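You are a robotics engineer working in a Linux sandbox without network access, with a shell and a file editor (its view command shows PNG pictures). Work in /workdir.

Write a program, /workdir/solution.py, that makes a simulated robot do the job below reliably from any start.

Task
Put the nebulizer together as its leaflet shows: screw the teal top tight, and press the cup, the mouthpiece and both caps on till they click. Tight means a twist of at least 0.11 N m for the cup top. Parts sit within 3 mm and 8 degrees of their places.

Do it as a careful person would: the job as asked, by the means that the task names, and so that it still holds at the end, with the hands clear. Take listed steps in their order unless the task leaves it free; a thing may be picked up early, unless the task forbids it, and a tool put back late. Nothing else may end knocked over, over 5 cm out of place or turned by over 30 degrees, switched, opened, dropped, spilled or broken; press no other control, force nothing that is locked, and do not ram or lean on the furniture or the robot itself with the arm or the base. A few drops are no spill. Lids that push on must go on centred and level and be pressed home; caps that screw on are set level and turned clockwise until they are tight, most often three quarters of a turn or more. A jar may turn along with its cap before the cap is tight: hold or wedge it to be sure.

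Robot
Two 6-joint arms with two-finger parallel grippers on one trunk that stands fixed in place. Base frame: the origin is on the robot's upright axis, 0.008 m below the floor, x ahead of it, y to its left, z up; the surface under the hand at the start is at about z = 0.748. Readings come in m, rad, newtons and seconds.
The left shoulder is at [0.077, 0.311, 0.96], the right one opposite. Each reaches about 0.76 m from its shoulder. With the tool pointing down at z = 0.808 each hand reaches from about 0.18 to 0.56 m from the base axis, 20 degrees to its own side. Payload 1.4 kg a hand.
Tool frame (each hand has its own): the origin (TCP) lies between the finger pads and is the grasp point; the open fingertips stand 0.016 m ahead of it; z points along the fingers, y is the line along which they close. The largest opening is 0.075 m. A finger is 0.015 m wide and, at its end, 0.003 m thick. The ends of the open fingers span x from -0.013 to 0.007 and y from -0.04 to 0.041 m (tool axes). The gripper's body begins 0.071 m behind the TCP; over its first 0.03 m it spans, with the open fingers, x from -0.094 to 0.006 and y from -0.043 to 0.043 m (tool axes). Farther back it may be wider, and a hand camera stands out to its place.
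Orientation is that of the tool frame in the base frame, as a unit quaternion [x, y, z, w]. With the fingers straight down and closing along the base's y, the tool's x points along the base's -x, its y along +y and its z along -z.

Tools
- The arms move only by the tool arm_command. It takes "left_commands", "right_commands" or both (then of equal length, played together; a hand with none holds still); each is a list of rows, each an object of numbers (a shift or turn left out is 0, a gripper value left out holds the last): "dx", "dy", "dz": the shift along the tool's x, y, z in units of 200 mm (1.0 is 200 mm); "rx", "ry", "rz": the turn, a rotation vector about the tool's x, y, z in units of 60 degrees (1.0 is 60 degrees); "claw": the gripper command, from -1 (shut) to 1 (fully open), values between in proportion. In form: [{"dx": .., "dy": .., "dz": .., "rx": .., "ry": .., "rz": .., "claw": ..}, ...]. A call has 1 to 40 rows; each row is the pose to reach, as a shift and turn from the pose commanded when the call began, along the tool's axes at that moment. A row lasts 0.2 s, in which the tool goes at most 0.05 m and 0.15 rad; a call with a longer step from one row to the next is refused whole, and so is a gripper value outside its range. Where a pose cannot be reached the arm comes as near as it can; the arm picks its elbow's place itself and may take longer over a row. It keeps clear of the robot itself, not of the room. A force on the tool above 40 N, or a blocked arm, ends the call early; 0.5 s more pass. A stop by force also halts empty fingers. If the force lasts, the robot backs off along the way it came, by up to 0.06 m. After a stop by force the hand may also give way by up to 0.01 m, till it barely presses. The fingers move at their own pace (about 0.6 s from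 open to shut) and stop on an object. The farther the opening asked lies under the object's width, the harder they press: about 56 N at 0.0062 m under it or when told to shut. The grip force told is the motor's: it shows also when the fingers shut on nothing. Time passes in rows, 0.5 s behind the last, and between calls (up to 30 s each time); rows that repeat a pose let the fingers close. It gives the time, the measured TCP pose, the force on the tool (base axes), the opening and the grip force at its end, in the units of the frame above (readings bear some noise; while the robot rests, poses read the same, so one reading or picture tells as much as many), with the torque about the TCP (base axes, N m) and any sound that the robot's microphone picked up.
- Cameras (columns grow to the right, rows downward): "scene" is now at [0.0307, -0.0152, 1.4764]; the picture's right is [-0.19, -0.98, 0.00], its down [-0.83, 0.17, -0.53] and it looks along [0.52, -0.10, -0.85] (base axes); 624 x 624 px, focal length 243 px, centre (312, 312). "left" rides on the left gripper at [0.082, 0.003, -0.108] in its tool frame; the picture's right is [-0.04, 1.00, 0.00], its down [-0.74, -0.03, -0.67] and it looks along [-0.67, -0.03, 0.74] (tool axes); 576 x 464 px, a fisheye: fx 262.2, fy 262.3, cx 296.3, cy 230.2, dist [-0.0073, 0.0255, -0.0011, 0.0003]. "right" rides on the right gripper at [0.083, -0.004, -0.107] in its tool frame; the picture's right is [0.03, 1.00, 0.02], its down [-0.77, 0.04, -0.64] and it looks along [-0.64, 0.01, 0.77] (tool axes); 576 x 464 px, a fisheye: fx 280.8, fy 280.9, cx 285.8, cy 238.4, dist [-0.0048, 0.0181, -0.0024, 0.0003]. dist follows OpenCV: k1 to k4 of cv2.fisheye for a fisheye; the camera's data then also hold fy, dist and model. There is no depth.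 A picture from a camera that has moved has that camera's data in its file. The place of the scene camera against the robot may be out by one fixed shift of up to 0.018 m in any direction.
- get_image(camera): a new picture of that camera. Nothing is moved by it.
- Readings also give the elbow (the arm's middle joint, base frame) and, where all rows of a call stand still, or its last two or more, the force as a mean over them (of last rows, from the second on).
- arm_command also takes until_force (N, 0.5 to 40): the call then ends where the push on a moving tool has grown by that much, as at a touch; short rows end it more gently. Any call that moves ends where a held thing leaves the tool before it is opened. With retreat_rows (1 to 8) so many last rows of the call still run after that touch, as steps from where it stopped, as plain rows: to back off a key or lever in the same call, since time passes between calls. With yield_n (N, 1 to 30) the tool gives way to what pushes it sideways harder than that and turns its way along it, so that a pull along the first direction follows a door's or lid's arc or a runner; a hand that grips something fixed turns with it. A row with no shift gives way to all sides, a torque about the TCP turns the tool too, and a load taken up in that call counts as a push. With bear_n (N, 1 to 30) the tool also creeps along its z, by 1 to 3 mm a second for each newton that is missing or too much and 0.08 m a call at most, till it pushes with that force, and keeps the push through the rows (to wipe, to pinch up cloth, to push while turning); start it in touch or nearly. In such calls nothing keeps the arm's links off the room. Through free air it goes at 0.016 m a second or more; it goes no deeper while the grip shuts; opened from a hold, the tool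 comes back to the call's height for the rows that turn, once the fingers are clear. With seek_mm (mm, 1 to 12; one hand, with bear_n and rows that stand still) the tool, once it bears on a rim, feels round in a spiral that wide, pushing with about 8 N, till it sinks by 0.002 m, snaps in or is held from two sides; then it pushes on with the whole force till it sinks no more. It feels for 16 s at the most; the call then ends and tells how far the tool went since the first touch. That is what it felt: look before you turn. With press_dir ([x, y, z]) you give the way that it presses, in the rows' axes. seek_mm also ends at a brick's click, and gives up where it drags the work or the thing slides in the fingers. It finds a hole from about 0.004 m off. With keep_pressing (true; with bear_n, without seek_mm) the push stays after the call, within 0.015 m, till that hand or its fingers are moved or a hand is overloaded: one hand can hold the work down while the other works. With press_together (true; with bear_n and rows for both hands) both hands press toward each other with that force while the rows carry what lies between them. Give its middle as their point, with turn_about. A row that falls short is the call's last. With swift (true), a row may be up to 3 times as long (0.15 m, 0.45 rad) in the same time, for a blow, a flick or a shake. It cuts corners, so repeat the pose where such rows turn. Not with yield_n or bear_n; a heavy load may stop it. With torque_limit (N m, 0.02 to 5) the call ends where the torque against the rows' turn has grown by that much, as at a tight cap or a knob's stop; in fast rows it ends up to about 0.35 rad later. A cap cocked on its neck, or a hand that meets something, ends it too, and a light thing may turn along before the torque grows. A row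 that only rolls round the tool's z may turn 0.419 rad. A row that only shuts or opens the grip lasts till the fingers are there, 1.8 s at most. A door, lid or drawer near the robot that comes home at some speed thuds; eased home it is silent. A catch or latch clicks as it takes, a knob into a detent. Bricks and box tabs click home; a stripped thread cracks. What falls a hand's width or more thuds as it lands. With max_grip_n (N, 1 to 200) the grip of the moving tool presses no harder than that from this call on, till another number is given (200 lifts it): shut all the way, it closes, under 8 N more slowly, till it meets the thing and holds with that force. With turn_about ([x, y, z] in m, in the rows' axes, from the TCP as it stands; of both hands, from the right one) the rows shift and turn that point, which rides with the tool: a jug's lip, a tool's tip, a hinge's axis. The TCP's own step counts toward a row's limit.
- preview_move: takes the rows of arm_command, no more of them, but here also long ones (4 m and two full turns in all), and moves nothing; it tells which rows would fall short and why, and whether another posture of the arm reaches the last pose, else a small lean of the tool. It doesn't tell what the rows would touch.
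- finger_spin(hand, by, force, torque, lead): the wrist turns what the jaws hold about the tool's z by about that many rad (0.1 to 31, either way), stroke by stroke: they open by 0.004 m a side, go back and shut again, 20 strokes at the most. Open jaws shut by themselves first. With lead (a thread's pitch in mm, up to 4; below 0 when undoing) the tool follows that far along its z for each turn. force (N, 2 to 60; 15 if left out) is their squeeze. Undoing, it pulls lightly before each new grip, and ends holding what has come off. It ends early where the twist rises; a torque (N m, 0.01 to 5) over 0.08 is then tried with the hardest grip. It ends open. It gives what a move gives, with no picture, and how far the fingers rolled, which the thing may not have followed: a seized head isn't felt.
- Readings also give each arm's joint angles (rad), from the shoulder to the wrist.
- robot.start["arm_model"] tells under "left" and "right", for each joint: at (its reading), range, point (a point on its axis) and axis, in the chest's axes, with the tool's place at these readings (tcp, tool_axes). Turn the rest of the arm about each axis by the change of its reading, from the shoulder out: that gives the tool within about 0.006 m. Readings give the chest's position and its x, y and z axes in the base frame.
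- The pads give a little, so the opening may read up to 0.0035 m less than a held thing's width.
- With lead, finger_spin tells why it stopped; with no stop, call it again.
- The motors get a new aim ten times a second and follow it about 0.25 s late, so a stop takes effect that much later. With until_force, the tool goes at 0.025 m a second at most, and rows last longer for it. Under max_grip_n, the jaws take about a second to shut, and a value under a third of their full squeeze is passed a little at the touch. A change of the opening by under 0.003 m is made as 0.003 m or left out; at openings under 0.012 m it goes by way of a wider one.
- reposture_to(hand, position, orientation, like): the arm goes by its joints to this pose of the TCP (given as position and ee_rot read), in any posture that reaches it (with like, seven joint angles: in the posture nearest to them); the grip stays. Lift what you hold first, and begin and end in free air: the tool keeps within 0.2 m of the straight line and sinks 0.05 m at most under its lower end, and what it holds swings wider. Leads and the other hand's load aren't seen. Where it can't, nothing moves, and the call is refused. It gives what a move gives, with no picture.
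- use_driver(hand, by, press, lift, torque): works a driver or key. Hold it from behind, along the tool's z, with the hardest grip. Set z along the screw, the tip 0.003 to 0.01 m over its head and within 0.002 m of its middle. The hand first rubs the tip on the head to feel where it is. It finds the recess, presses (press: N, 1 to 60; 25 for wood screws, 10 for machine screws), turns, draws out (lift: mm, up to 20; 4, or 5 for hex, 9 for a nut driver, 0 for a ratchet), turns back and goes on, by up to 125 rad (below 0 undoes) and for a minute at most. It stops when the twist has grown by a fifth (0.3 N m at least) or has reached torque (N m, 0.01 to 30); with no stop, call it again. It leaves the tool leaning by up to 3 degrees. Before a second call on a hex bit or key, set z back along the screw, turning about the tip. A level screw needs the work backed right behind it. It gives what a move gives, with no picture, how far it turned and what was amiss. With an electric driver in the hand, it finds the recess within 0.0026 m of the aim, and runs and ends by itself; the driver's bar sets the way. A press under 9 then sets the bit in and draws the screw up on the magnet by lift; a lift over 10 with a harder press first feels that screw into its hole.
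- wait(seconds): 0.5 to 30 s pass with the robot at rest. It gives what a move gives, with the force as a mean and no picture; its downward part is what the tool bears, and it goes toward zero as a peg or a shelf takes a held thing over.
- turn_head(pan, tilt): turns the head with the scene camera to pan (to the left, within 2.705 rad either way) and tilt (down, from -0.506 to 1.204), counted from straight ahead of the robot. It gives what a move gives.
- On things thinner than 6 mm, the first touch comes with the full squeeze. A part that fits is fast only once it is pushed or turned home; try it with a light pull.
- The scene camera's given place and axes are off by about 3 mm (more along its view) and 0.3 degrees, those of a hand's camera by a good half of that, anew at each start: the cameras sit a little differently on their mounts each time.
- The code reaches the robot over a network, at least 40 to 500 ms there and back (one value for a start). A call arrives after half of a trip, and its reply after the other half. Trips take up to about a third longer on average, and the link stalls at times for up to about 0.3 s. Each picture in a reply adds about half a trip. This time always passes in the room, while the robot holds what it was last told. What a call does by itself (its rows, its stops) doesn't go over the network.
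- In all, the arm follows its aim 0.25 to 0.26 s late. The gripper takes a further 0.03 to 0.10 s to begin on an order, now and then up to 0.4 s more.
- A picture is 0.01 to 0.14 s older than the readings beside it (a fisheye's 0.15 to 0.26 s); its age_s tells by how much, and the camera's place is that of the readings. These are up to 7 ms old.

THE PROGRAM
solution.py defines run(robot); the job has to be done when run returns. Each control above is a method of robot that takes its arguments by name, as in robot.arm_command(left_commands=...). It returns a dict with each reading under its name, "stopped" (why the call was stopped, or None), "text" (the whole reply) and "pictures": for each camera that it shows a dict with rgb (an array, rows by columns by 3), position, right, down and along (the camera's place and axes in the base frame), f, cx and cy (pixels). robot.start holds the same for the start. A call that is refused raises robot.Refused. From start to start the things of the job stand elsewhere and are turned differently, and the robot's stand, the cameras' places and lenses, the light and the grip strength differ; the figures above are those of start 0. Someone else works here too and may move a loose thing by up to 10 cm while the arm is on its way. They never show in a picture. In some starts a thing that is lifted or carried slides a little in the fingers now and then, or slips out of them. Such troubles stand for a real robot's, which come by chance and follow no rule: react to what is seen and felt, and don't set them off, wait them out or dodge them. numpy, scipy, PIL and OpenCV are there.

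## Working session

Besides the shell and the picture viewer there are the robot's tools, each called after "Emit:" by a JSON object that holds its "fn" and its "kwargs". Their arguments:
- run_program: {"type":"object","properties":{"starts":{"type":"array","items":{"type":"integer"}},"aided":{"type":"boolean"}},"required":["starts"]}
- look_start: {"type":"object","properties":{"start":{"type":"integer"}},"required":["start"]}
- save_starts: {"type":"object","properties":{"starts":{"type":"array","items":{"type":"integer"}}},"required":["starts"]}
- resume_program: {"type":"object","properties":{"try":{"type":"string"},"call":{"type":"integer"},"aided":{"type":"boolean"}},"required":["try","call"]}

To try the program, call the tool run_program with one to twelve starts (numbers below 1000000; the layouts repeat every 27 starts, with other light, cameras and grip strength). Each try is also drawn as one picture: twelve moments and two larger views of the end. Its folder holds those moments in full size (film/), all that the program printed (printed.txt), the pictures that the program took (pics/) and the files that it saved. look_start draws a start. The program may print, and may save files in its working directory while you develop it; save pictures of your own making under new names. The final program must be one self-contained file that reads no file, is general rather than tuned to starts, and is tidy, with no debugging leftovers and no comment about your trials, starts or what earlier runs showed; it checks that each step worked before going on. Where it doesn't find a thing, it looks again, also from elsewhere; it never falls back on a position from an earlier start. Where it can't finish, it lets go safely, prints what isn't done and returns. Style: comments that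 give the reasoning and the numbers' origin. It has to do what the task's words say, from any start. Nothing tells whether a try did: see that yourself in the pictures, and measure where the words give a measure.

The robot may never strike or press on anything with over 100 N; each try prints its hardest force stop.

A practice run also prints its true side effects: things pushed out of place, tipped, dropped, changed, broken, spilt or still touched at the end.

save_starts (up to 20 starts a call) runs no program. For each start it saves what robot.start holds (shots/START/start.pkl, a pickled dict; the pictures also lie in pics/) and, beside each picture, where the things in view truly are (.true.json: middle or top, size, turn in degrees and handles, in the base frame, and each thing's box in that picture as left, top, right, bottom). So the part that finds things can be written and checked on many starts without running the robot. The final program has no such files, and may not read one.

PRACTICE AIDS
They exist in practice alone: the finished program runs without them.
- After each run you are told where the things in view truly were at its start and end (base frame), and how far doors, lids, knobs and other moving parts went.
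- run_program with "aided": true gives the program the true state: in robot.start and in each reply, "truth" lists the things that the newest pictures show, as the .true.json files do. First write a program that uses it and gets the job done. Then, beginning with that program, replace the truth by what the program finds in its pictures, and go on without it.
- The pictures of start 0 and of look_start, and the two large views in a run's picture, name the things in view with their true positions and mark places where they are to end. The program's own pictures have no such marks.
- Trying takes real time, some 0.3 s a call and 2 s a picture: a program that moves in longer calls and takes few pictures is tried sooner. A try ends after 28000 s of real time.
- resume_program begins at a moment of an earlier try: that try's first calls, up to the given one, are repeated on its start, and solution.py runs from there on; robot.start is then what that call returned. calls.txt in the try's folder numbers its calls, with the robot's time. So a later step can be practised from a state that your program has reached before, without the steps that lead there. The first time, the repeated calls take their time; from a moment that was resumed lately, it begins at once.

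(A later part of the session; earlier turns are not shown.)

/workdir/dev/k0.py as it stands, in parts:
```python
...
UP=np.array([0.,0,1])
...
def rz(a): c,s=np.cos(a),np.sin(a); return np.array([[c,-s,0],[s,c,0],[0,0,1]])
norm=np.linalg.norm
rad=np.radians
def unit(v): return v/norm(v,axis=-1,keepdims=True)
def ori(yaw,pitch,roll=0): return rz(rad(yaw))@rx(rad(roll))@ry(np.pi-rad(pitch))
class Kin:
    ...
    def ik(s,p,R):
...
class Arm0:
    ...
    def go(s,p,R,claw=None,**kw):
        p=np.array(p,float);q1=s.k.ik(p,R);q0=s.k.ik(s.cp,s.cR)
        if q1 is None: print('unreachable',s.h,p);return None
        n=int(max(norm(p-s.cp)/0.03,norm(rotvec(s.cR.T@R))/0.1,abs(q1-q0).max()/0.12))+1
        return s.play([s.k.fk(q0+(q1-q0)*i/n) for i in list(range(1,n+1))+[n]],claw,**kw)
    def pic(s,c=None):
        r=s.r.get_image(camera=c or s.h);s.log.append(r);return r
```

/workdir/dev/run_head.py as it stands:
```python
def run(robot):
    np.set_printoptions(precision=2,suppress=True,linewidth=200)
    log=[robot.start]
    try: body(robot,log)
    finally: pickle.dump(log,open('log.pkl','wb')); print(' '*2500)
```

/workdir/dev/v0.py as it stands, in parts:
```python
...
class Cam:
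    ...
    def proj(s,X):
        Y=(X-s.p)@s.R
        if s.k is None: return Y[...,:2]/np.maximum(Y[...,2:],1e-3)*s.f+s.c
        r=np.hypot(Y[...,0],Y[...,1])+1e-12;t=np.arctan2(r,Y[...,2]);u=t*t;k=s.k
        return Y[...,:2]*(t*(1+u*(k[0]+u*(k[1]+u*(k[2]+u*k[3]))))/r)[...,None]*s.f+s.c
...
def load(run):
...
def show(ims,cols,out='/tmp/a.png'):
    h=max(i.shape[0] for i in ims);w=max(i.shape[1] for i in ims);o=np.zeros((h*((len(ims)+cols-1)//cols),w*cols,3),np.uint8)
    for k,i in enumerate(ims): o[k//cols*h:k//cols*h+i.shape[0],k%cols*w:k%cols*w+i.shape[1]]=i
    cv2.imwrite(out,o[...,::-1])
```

```bash
cd /workdir; cat runs/007_start13/printed.txt runs/007_start5/printed.txt | sed 's/  */ /g; s/step//g' | grep -v '!' | cut -c1-330
```

```text
dither 0 1 dp [-0.9 0.44 6.97] dq [ 1.49 -10.47 -8.18 15.06 -0.21 0.94]
dither 0 1 dp [-0.03 -2.41 -0.1 ] dq [-3.87 -2.02 1.79 5.36 -2.59 -2.69]
dither 0 1 dp [-0.45 -0.64 4.45] dq [ -0.38 -12.11 5.75 0.7 0.67 2.73]
dither 0 1 dp [-2.28 -1.33 2.78] dq [ 0.33 -11.61 8.2 6.29 -0.62 2.79]
dither 0 1 dp [ 0.34 1.23 -3.44] dq [ 2.05 13.13 -11.66 4.67 3.78 5.32]
dither 0 1 dp [ 1.79 -2.71 -4.13] dq [-6.54 11.15 -7.01 5.59 -3.13 -2.4 ]
dither 1.2 1 dp [ 0.3 -1.38 -3.03] dq [-2.63 4.28 2.6 -1.79 -0.67 1.99]
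dither 1.2 1 dp [-0.89 -0.06 -2.38] dq [0.9 3.4 1.43 0.61 0.7 3.09]
dither 1.2 1 dp [-1.22 -0.87 -2.18] dq [ 0.62 0.6 5.19 0.51 1.17 -1.35]
dither 1.2 1 dp [-0.95 -0.28 -1.8 ] dq [0.64 2.56 0.36 3.01 1.26 5.23]
dither 1.2 1 dp [-1.31 -0.71 -5.78] dq [ 0.45 7.47 5.94 -3.07 0.28 1.51]
dither 1.2 1 dp [-1.17 -0.9 -2.98] dq [-0.31 2.48 4.54 0.61 -0.01 4.76]
dither 2 1 dp [-0.59 -0.32 -2.17] dq [ 0.4 6.37 -5.72 7.41 0.26 -1.19]
dither 2 1 dp [-2.06 -0.97 -2.67] dq [ 0.33 0.91 5.2 3.56 -2.18 0.11]
dither 2 1 dp [-2.15 -1.6 -5.93] dq [-0.18 3.62 12.58 -4.05 -1.38 -0.54]
dither 2 1 dp [-0.72 -0.62 -2.99] dq [-0.46 5.03 0.01 2.65 -0.65 2.77]
dither 2 1 dp [-2.57 0.14 -4.5 ] dq [ 3.03 6.25 2.1 4.11 -0.29 0.37]
dither 2 1 dp [-0.61 0.09 -0.77] dq [ 0.06 -1.63 5.94 -4.49 -2.48 0.38]
dither 1.3 2 dp [-2.49 -1.5 -5.1 ] dq [ 0.17 3.7 8.47 1.7 -1.34 1.9 ]
dither 1.3 2 dp [-0.87 -0.65 -1.72] dq [-0.37 3.24 -1.79 5.82 -1.86 -1.37]
dither 1.3 2 dp [0.26 0.01 0.97] dq [-0.59 0.87 -5.73 5.47 -1.68 -2.5 ]
dither 1.3 2 dp [-0.64 -0.29 -0.38] dq [-0.2 -0.02 0.27 2.75 -2.1 -1.33]
dither 1.3 2 dp [ 0.3 -0.04 0.88] dq [-1.31 0.08 -3.66 3.29 -3.26 -0.75]
dither 1.3 2 dp [-0.34 1.17 -1.02] dq [ 1.97 3.6 -2.55 -0.26 -0.23 -0.38]
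 1 [ 0.07 -0.27 -0.1 ];  2 [-0.04 0.14 -0.2 ];  3 [-0.17 0.91 0. ];  4 [-0.56 1.83 0.2 ];  5 [-0.71 2.37 0.1 ];  6 [-0.79 3.23 0.2 ];  7 [-0.81 4.39 0.1 ];  8 [-1.09 5.71 0. ];  9 [-0.98 7.5 0.2 ];  10 [-1.07 9.74 0.7 ]; 
 1 [1.58 0.13 2.4 ];  2 [3.29 0.3 3.8 ];  3 [3.99 0.12 4.3 ];  4 [3.99 0.12 4.4 ];  5 [4.97 0.02 4.6 ];  6 [6.02 0.22 4.2 ];  7 [ 7.03 -0.02 5.2 ];  8 [8.4 0.35 4.3 ];  9 [8.4 0.35 4.4 ];  10 [10.61 0.57 4.1 ]; 
 1 [ 0.09 -0.05 0.2 ];  2 [ 0.09 -0.05 0.1 ];  3 [-0.1 -0.17 -1.9 ];  4 [ 0.12 -0.19 -1.6 ];  5 [ 0.4 -0.11 -1.8 ];  6 [ 0.4 -0.11 -1.8 ];  7 [ 0.71 -0.18 -3. ];  8 [ 0.48 -0.16 -4.6 ];  9 [ 0.61 -0.35 -5.5 ];  10 [ 0.38 -1.14 -7.4 ]; 
None
30 10 0 [0. 0. 0.1] [0. 0. 0.] [-0.4, 0.9, 1.6] [-0.04, 0.02, -0.04] [ 1.08 -1.15 0.84 -1.11 -0.11 -0.14]
30 10 4 [-15.5 -12. -24.8] [-2.94 3.87 0.19] [0.9, 1.1, 0.4] [-0.03, 0.02, 0.01] [ 1.08 -1.96 -2.29 6.79 0.39 0.86]
30 10 8 [-20.6 -16.2 -32.8] [-3.97 5.33 0.24] [-4.2, -1.8, 3.5] [-0.02, -0.08, 0.0] [ 1.08 13.24 13.59 31.7 -0.1 0.86]
30 10 14 [-22.7 -16.3 -34.7] [-4.09 5.66 0.34] [-0.7, -0.6, 8.1] [0.0, -0.03, -0.02] [-0.92 52.04 36.9 93.05 -3.35 0.87]
30 10 20 [-24.3 -16.7 -36.7] [-4.38 6.04 0.56] [1.9, 2.2, 15.5] [0.02, -0.02, 0.01] [ -0.92 89.83 64.21 152.41 -6.59 2.87]
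30 10 0 [ -8.3 -7.2 -23.2] [-1.74 2.61 0.18] [-0.7, 0.0, -1.2] [-0.01, 0.04, -0.01] [ 3.08 -37.15 -6.16 -12.11 6.89 2.86]
None
30 40 0 [-0.4 -0.5 -0.7] [0. 0. 0.] [0.4, 0.0, 1.1] [-0.01, 0.0, -0.03] [ 1.35 0.21 -3.89 3.75 0.68 0.36]
30 40 4 [ -9.3 -7.1 -22. ] [-1.71 2.17 0.01] [1.3, 0.4, 0.9] [-0.01, -0.02, 0.0] [-0.65 -2.69 -3.23 14.11 -0.12 0.36]
30 40 8 [-11.3 -8.9 -26.7] [-1.97 2.59 0.09] [0.5, 1.0, 7.8] [-0.05, 0.04, 0.0] [ 1.35 19.4 6.43 24.47 1.08 0.35]
30 40 14 [-12.3 -9. -28.7] [-2.17 2.91 0.05] [-2.2, -0.1, 12.0] [-0.04, 0.08, -0.01] [-0.65 57.04 31.42 40. -0.12 0.35]
30 40 20 [-13.3 -9.1 -30.5] [-2.14 2.65 0.17] [-3.3, -0.6, 19.2] [-0.03, 0.04, -0.03] [-2.65 97.68 46.41 67.54 -3.32 0.34]
30 40 0 [ -8.9 -7.6 -22.6] [-1.54 1.95 0.05] [0.0, 0.0, -2.1] [0.0, 0.03, -0.04] [ 1.35 -27.79 -29.89 13.75 0.68 0.36]
stopped in row 2 (right hand): the force on the tool changed by as much as was asked; the commanded pose now lies on the row's line, as far along as the tool got
85 10 0 [-0.7 -0.9 3.2] [-0.09 0.32 0.35] [-2.7, -1.6, -0.2] [-0.03, 0.02, -0.04] [ 0.65 -4.15 19.34 -25.79 6.18 7.51]
85 10 4 [ -8. -7.7 -11.4] [-2.02 2.37 0.03] [0.6, 1.0, -0.1] [0.03, 0.01, 0.01] [ 0.65 8.69 18.23 -14.77 11.88 6.48]
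85 10 8 [-19.6 -18.5 -33.4] [-5.04 5.61 -0.11] [-5.1, -2.6, 0.6] [0.06, 0.05, -0.01] [ 2.65 6.53 16.11 -16.76 17.58 7.46]
85 10 14 [-37.3 -35.7 -62.2] [-9.92 9.86 -0.43] [-4.5, -2.7, 0.3] [0.07, -0.02, 0.05] [ 0.65 7.79 11.94 -18.24 12.13 7.41]
85 10 20 [-47.5 -47. -79.7] [-12.9 12.29 -0.68] [0.9, 0.8, 4.9] [0.0, 0.01, 0.0] [ 2.65 20.05 23.77 -2.71 19.68 9.37]
85 10 0 [-4.1 -5. -9.8] [-1.36 1.61 0.23] [-2.4, -1.6, -1.6] [-0.01, -0.04, -0.03] [ 2.65 -21.15 9.34 -29.79 -2.82 7.51]
stopped in row 5 (right hand): the force on the tool changed by as much as was asked; the commanded pose now lies on the row's line, as far along as the tool got
85 40 0 [1.3 0.8 1. ] [ 0.24 -0.42 -0.04] [1.4, 1.7, 0.0] [-0.03, 0.03, 0.04] [-0.54 0.66 0.28 6.79 -0.12 -0.55]
85 40 4 [-3.8 -2.3 -7.2] [-0.55 0.97 -0.04] [2.3, 1.0, 1.7] [-0.01, -0.01, 0.01] [-0.54 21.42 1.95 6.09 4.49 -0.63]
85 40 8 [-12. -7.8 -30.5] [-2.2 3.35 -0.08] [-1.7, -1.3, 0.5] [-0.01, -0.02, 0.03] [-0.54 17.18 -7.39 18.4 9.11 -0.71]
85 40 14 [-23.8 -16.4 -54.6] [-4.47 6.4 -0.01] [-1.0, 0.4, 1.2] [0.04, 0.04, 0.01] [-0.54 22.33 -4.89 14.85 13.03 1.17]
85 40 20 [-33.5 -23.8 -74.1] [-6.44 8.79 -0.05] [-2.9, -0.7, 4.0] [-0.04, 0.03, -0.02] [-0.54 32.47 1.61 17.3 14.95 1.04]
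85 40 0 [ 0.3 -1.8 -6.2] [-0.33 0.24 -0.18] [4.0, 1.5, 0.0] [-0.05, 0.0, -0.03] [ 2.46 -10.34 -4.72 6.79 -1.12 -0.55]
 
dither 0 1 dp [0.4 2.04 8.07] dq [ 2.88 -7.83 -15.09 14.71 0.44 -0.91]
dither 0 1 dp [ 2.87 -0.91 0.2 ] dq [-5.08 5.24 -8.53 -0.68 -5.64 -8.39]
dither 0 1 dp [0.65 0.36 6.25] dq [ -0.43 -13.5 4.18 -3.14 -2.16 -3.45]
dither 0 1 dp [-1.08 0.37 3.88] dq [ 1.86 -9.86 3.52 3.05 0.16 -3.27]
dither 0 1 dp [-0.66 3.73 -3.54] dq [ 7.34 10.91 -5.88 -3.59 4.76 3.38]
dither 0 1 dp [-1.41 -2.61 -9.43] dq [-2.35 16.7 -0.53 5.22 -1.05 -6.61]
dither 1.2 1 dp [-1.3 -0.28 -2.43] dq [ 1.4 3.77 -0.11 4.18 2.25 0.89]
dither 1.2 1 dp [-1.09 -0.06 -2.08] dq [1.74 3.01 0.57 2.44 2.97 0.99]
dither 1.2 1 dp [-1.52 -0.17 -1.48] dq [ 1.95 0.16 3.35 2.19 1.83 -3.06]
dither 1.2 1 dp [-0.85 0.32 -1.2 ] dq [ 0.52 5.48 -7.95 9.61 -3.63 -4.24]
dither 1.2 1 dp [-1.21 0.29 -0.88] dq [ 0.86 3.55 -5.74 9.35 -3.43 -3.96]
dither 1.2 1 dp [-1.17 0.1 -2.28] dq [ 1.6 0.51 6.97 -4.3 0.92 -1.12]
dither 2 1 dp [-1.49 -0.82 -2.87] dq [0.7 2.4 3.84 2.17 1.95 0.84]
dither 2 1 dp [-0.46 -0.47 -1.67] dq [ 0.14 0.13 5.81 -4.16 1.35 -0.16]
dither 2 1 dp [-0.85 0.4 -1.33] dq [ 1.77 1.75 0.94 0.49 1.03 -0.98]
dither 2 1 dp [-1.12 -0.92 -1.99] dq [ 0.95 1.28 3. 2.37 3.84 -2.1 ]
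dither 2 1 dp [-1.37 -0.86 -2.2 ] dq [0.74 0.39 5.55 0.52 3.1 2.53]
dither 2 1 dp [-1.11 -0.01 -2.67] dq [ 1.2 3.1 2.99 -0.63 0.83 1.12]
dither 1.3 2 dp [-1.69 -0.1 -3.2 ] dq [2.11 3.28 3.9 0.66 2.68 1.46]
dither 1.3 2 dp [-0.27 0.35 -2.62] dq [ 1.1 5.69 -1.2 -0.73 0.79 -1.04]
dither 1.3 2 dp [-1.34 -0.89 -3.53] dq [ 1.24 2.06 7.87 -3.26 3.98 -1.86]
dither 1.3 2 dp [-1.24 -0.19 -1.98] dq [ 1. 1.55 2.9 1.13 0.18 -0.92]
dither 1.3 2 dp [-1.7 -1.44 -4.02] dq [-0.14 0.75 11.64 -4.44 0.75 -2.18]
dither 1.3 2 dp [ 0.06 -0.03 1.88] dq [ 0.53 -1.92 -3.89 5.18 1.99 -0.55]
 1 [0.05 0.89 0.2 ];  2 [0.07 1.12 0. ];  3 [-0.01 1.39 0. ];  4 [0.13 2.23 0.1 ];  5 [-0.01 3.58 0.4 ];  6 [0.01 4.61 0.2 ];  7 [-0.05 5.11 0. ];  8 [-0.13 6.77 0. ];  9 [-0.1 7.22 0.1 ];  10 [0.05 9.09 0.2 ]; 
 1 [-0.09 0.05 -0.1 ];  2 [1.18 0.24 1.6 ];  3 [ 2.37 -0.1 1.8 ];  4 [3.91 0.17 2.2 ];  5 [4.85 0.2 2.6 ];  6 [5.98 0.36 3.1 ];  7 [7.42 0.45 2.1 ];  8 [8.31 0.4 2.2 ];  9 [9.48 0.42 2.2 ];  10 [10.78 0.47 2.7 ]; 
 1 [ 0.09 -0.05 0.1 ];  2 [ 0.12 -0.19 0.1 ];  3 [ 0.12 -0.19 -0.1 ];  4 [ 0.25 0.43 -0.7 ];  5 [ 0.25 0.43 -0.9 ];  6 [ 0.46 0.2 -1.3 ];  7 [ 0.6 0.23 -1.7 ];  8 [ 0.7 0.41 -2.7 ];  9 [-0.4 0.11 -6.1 ];  10 [ 0.01 0.22 -6. ]; 
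stopped in row 9 (right hand): the force on the tool changed by as much as was asked; the commanded pose now lies on the row's line, as far along as the tool got
30 10 0 [-1.6 -1.7 -1.1] [-0.29 0.52 0.09] [-1.6, -0.5, -0.3] [0.01, -0.01, -0.03] [ 0.65 -0.87 0.75 -11.13 1.87 0.72]
30 10 4 [-9. -5.3 -9.7] [-1.27 2.37 0.07] [1.6, 1.7, 2.6] [-0.04, 0.04, 0.01] [ 0.65 19.65 11.09 9.56 2.79 0.76]
30 10 8 [ -9.5 -4.9 -11.6] [-1.39 2.56 0.3 ] [1.4, 1.2, 4.2] [-0.07, 0.07, 0.02] [ 0.65 43.17 26.44 55.26 3.71 2.81]
30 10 14 [-11.6 -5.3 -14.4] [-1.44 3.03 0.44] [1.3, 0.7, 9.9] [0.0, 0.02, -0.02] [ -0.35 81.45 52.45 112.29 7.1 2.87]
30 10 20 [-13. -5. -16.8] [-1.46 3.4 0.58] [0.0, 0.5, 15.9] [0.01, -0.04, -0.02] [ -0.35 118.72 75.47 180.33 6.49 2.94]
30 10 0 [-2.9 -2.6 -3.6] [-0.5 1.18 0.22] [-3.5, -1.5, -0.5] [-0.03, -0.05, -0.01] [ 2.65 -6.87 4.75 -19.13 6.87 4.72]
stopped in row 3 (right hand): the force on the tool changed by as much as was asked; the commanded pose now lies on the row's line, as far along as the tool got
30 40 0 [1.2 1. 0.4] [ 0.06 -0.36 0.11] [-0.5, 0.6, 0.2] [0.01, 0.0, 0.01] [-1.3 -1.3 1.83 5.91 -1.2 1.79]
30 40 4 [ -5.5 -2.8 -11.4] [-0.83 1.13 0.09] [-3.1, -2.0, 1.0] [0.08, 0.0, -0.02] [-1.3 17.05 -4.03 16.06 -0.33 -0.21]
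30 40 8 [ -5.8 -3.1 -12.7] [-0.73 1.3 0. ] [-3.2, -0.7, 5.6] [0.0, 0.0, -0.03] [-1.3 43.4 12.12 28.21 -0.46 -0.22]
30 40 14 [ -6.6 -2.5 -14.7] [-0.68 1.43 0.15] [-0.8, -0.6, 12.1] [-0.09, 0.09, 0.01] [-1.3 80.43 37.84 45.44 3.34 -2.23]
30 40 20 [ -7.4 -2.1 -16.9] [-0.63 1.67 0.2 ] [-2.1, -1.2, 19.9] [-0.11, 0.11, -0.03] [ -2.3 119.45 57.55 65.67 5.14 -2.24]
30 40 0 [-4.1 -2.8 -9.2] [-0.49 0.85 0.05] [-1.0, -0.6, -1.1] [0.0, -0.01, -0.01] [ 0.7 -4.3 -22.17 11.91 1.8 1.79]
stopped in row 3 (right hand): the force on the tool changed by as much as was asked; the commanded pose now lies on the row's line, as far along as the tool got
85 10 0 [-0.3 -0.6 5.7] [-0.17 0.19 -0.03] [-2.7, -1.0, -0.6] [0.0, -0.05, -0.02] [ 1.2 -3.51 30.13 -31.06 1.42 1.71]
85 10 4 [-9.3 -6.1 -9.8] [-1.77 2.75 0.16] [1.7, 1.5, 0.2] [0.03, 0.01, 0.02] [ 1.2 5.89 29.86 -26.96 14.99 5. ]
85 10 8 [-10.3 -6.8 -12.1] [-1.84 2.88 0.02] [4.0, 1.9, 6.9] [0.02, 0.07, -0.03] [ 1.2 39.3 28.59 8.14 33.57 4.29]
85 10 14 [-11.8 -7.8 -14.5] [-2.23 3.42 0.27] [-0.1, 0.5, 9.9] [0.05, 0.05, -0.01] [ 1.2 71.4 60.18 31.78 62.93 7.73]
85 10 20 [-13.1 -7.9 -16.7] [-2.37 3.78 0.21] [1.2, 1.8, 17.2] [0.02, 0.08, 0.01] [ -0.8 107.51 85.77 67.43 92.3 8.17]
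85 10 0 [-1.3 -3.5 -1. ] [-0.42 0.85 0.35] [0.7, -0.2, -0.9] [-0.02, -0.02, 0.02] [ 4.2 -14.51 26.13 -35.06 2.42 10.71]
stopped in row 4 (right hand): the force on the tool changed by as much as was asked; the commanded pose now lies on the row's line, as far along as the tool got
85 40 0 [-0.1 0.2 0.2] [ 0.15 -0.01 0. ] [-1.3, -0.4, 0.0] [0.03, 0.02, -0.02] [ 0.02 1.27 -1.37 0.94 1.06 0.85]
85 40 4 [ -4. -2.1 -10.4] [-0.71 1.47 0.03] [-4.1, -0.7, 0.7] [-0.01, 0.0, 0.03] [ 0.02 7.51 14.09 -2.33 8.03 0.85]
85 40 8 [ -3. -1.5 -18.2] [-0.38 1.23 0.21] [3.0, 1.5, 2.7] [-0.03, 0.04, -0.06] [ 2.02 28.74 15.56 29.4 14.99 3.84]
85 40 14 [ -2.6 -1.1 -21.9] [0.22 1.64 0.18] [5.2, 2.3, 10.3] [-0.09, 0.15, -0.05] [ 5.02 60.6 34.75 47. 36.45 1.83]
85 40 20 [ -4.7 -0.2 -24.5] [0.33 2.28 0.55] [-1.1, -0.9, 13.5] [-0.01, 0.06, -0.03] [ 3.02 94.45 64.95 49.6 50.9 3.82]
85 40 0 [ -2.3 -1.5 -11.5] [0.48 1.52 0.23] [4.9, 1.9, -0.3] [0.0, 0.04, 0.03] [ 7.02 -20.73 -5.37 3.94 22.06 3.85]
 
```

```bash
cd /workdir/dev; cat > crops.py <<'EOF'
from v0 import *
import sys
def virt(v,c,half,n=330):
    z=unit(c-v.p);x=unit(np.cross(z,UP));y=np.cross(z,x);g=np.linspace(-half,half,n);a,b=np.meshgrid(g,g)
    u=v.proj(c+a[...,None]*x+b[...,None]*y).astype(np.float32);return cv2.remap(v.rgb,u[...,0],u[...,1],cv2.INTER_CUBIC)
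if __name__=='__main__':
  ims=[]
  for run in sys.argv[2:]:
    log,V,T=load(run)
    for h,names in(('left',('air filter','filter cap','saline vial','mist baffle')),('right',('medicine cup','cup top','mouthpiece','valve cap'))):
        if h!=sys.argv[1]: continue
        for n in names:
            c=np.array(T[n]['centre']);W=sorted([v for v in V if v.name==h],key=lambda v:norm(np.array(v.r[h+'_position'])[:2]-.03*unit(v.R[:2,2])-c[:2]))[:2]
            for v in W: ims.append(virt(v,c,0.045,400))
  show(ims,4)
EOF
python3 crops.py left 006_start24 006_start13; cp /tmp/a.png /tmp/b.png; python3 crops.py right 006_start24 006_start13
```

```text
(no output)
```

View /tmp/b.png

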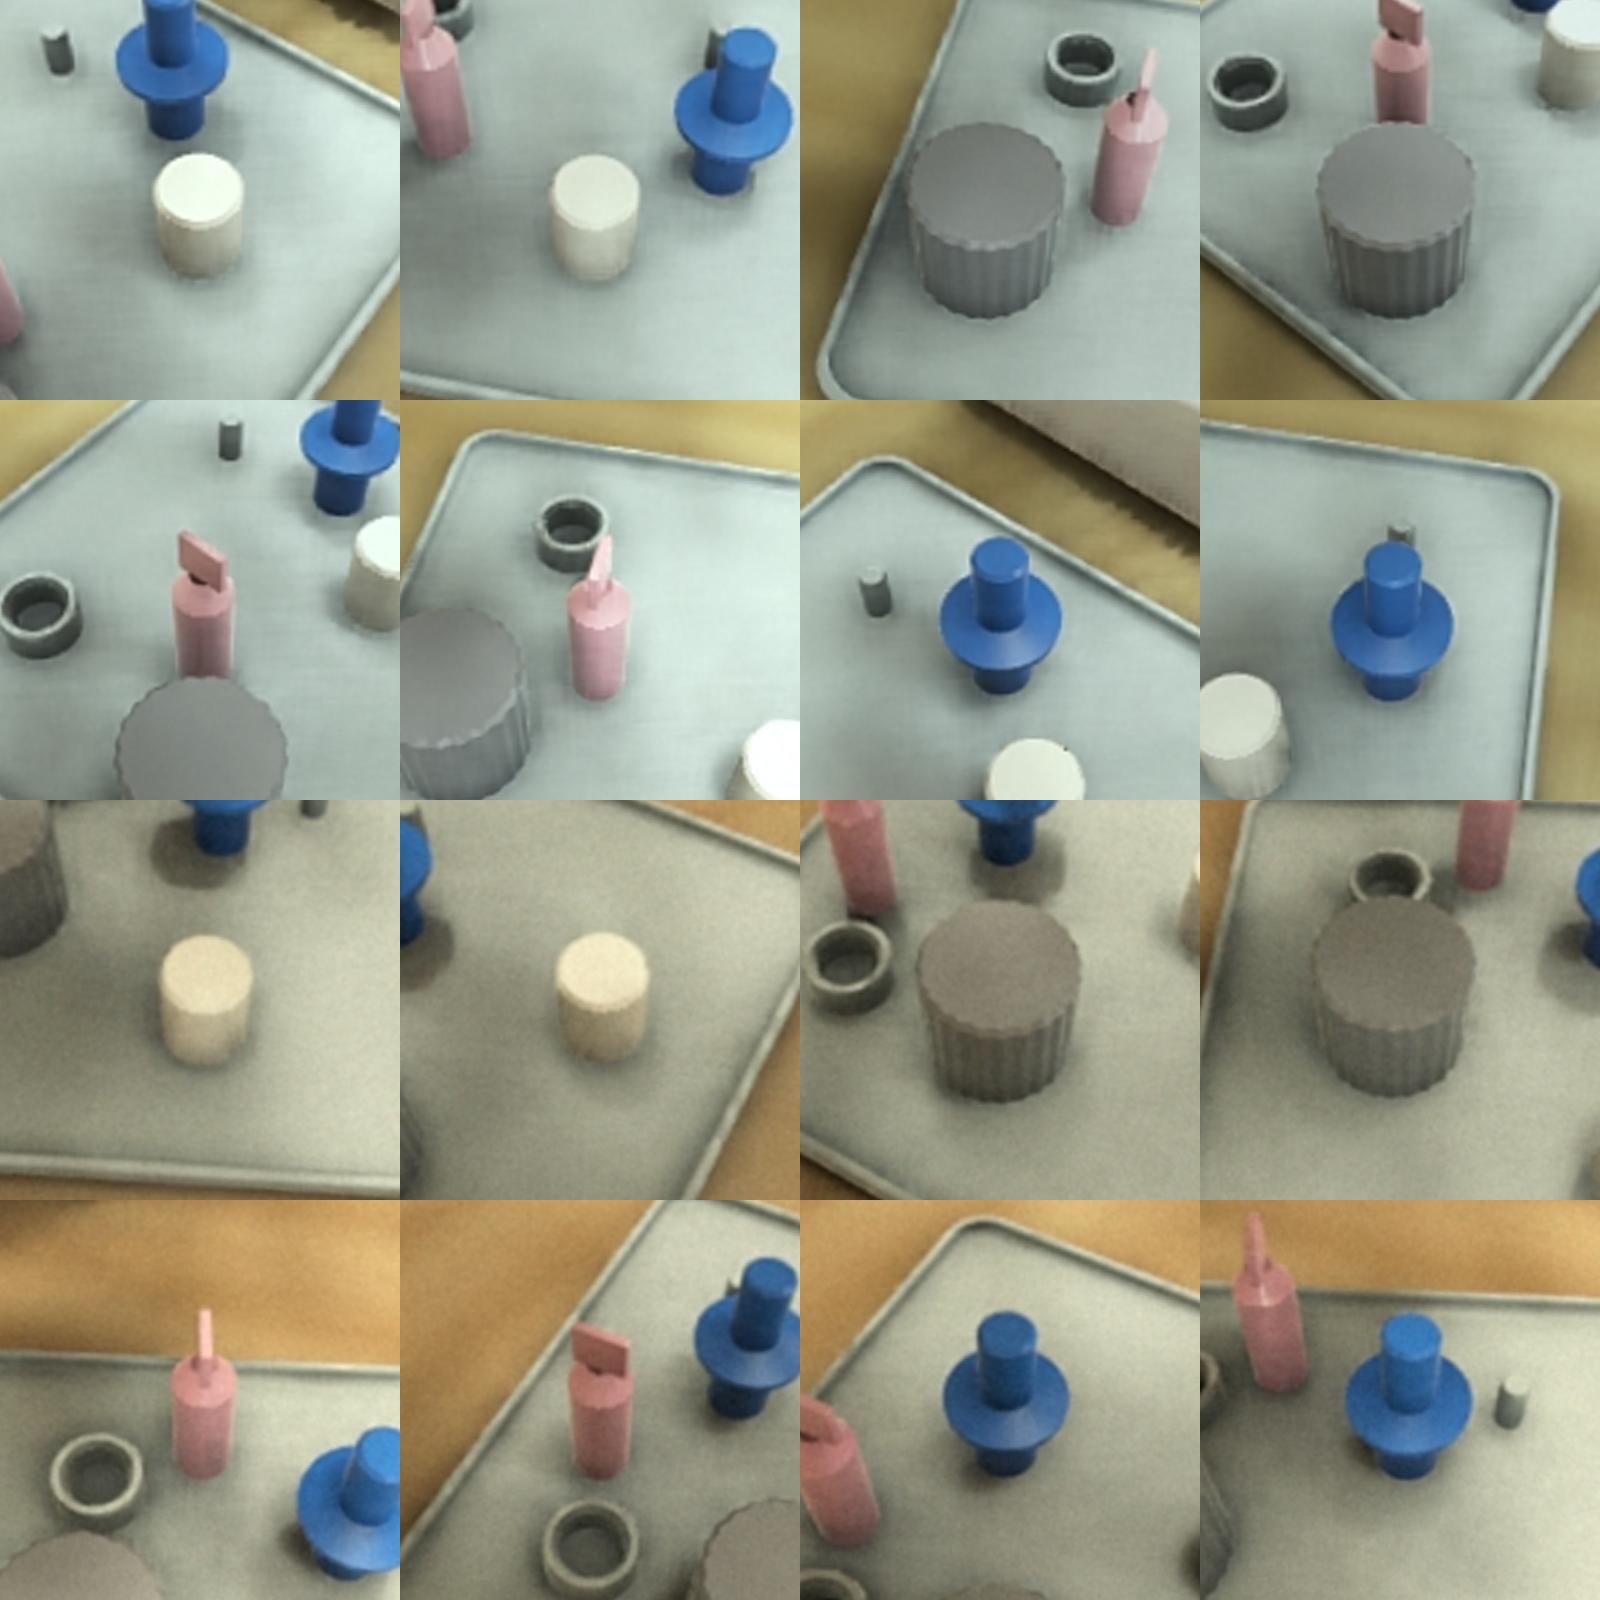

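View /tmp/a.png

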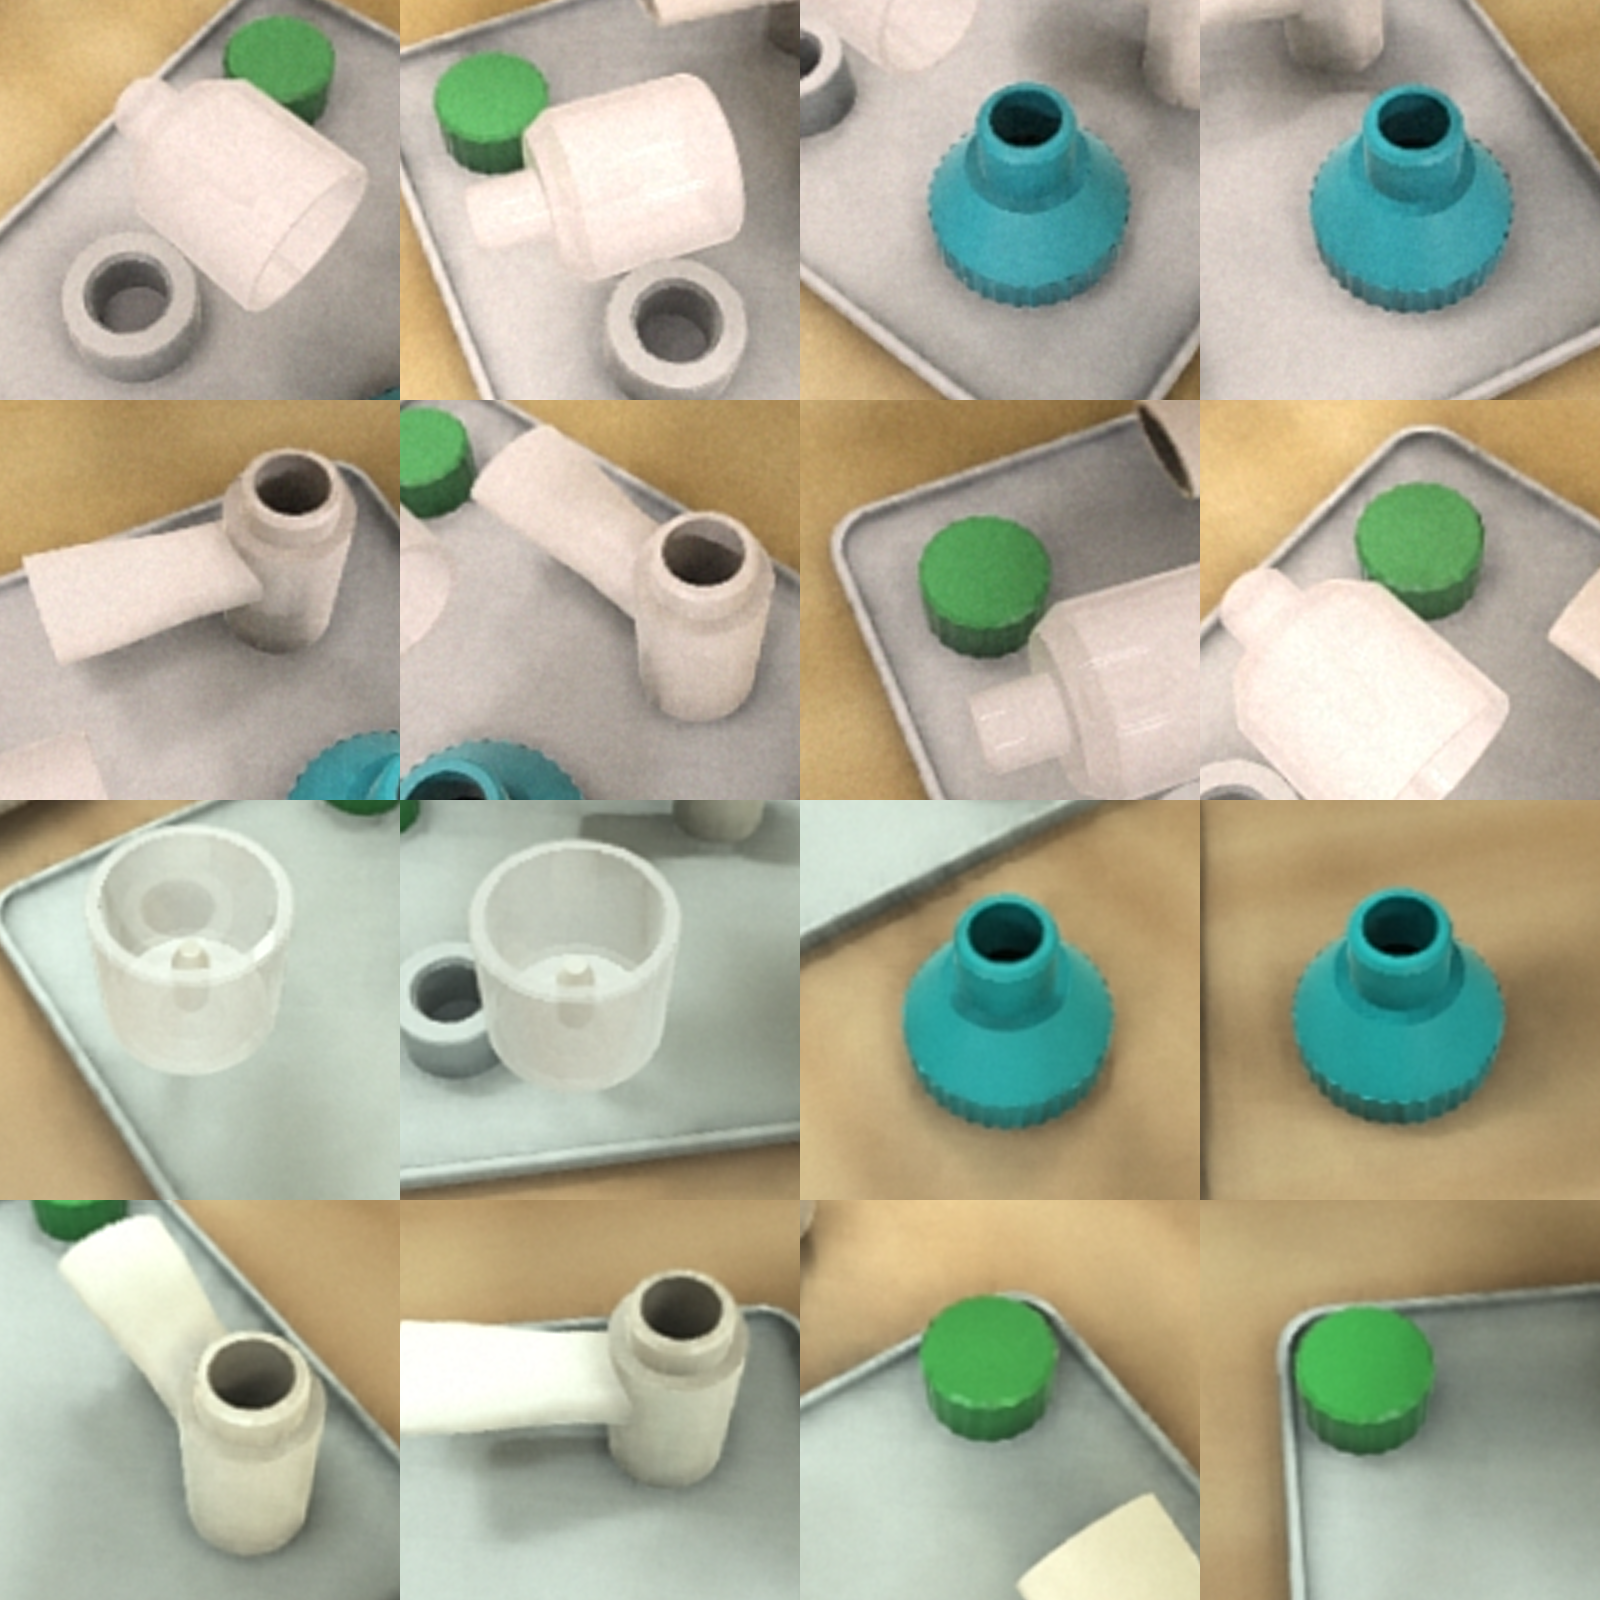

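```bash
cd /workdir/dev; cat > e4.py <<'EOF'
def body(robot,log):
    A={h:Arm0(robot,h,log) for h in('left','right')}
    T={t['name']:t for t in robot.start['truth']}
    c=np.array(T['nebulizer compressor']['centre']);z0=T['nebulizer compressor']['foot_top_z'][0]
    for h,b in A.items(): b.go([0.26,-0.42*b.k.m,0.98],ori(0,0))
    log.append(robot.turn_head(pan=0.0,tilt=0.9));b.pic('scene')
    for h,a in A.items():
        m=a.k.m
        for side,yaw,pitch,dist,below in ((0.25,-15,0,0.27,18),(0.22,65,10,0.29,22),(0.17,10,-5,0.27,18),(0.11,20,25,0.33,25),(0.02,40,35,0.29,28)):
            tgt=np.r_[c[0]-0.03,c[1]-m*side,z0+0.02];R=ori(m*yaw,pitch);e=rad(42+pitch-below)
            for back in np.arange(0,0.2,0.01):
                p=tgt-dist*rz(rad(m*yaw))@[np.sin(e),0,-np.cos(e)]-R@[0.082,0,-0.108];p[:2]-=back*unit((p-a.k.base)[:2])
                q=a.k.ik(p,R)
                if q is not None and q[2]>0.6: a.go(p,R);a.pic();print(h,back,p[2]-z0);break
        a.go([0.26,-0.42*m,0.98],ori(0,0))
EOF
cat k0.py run_head.py e4.py > ../solution.py
```

```text
(no output)
```

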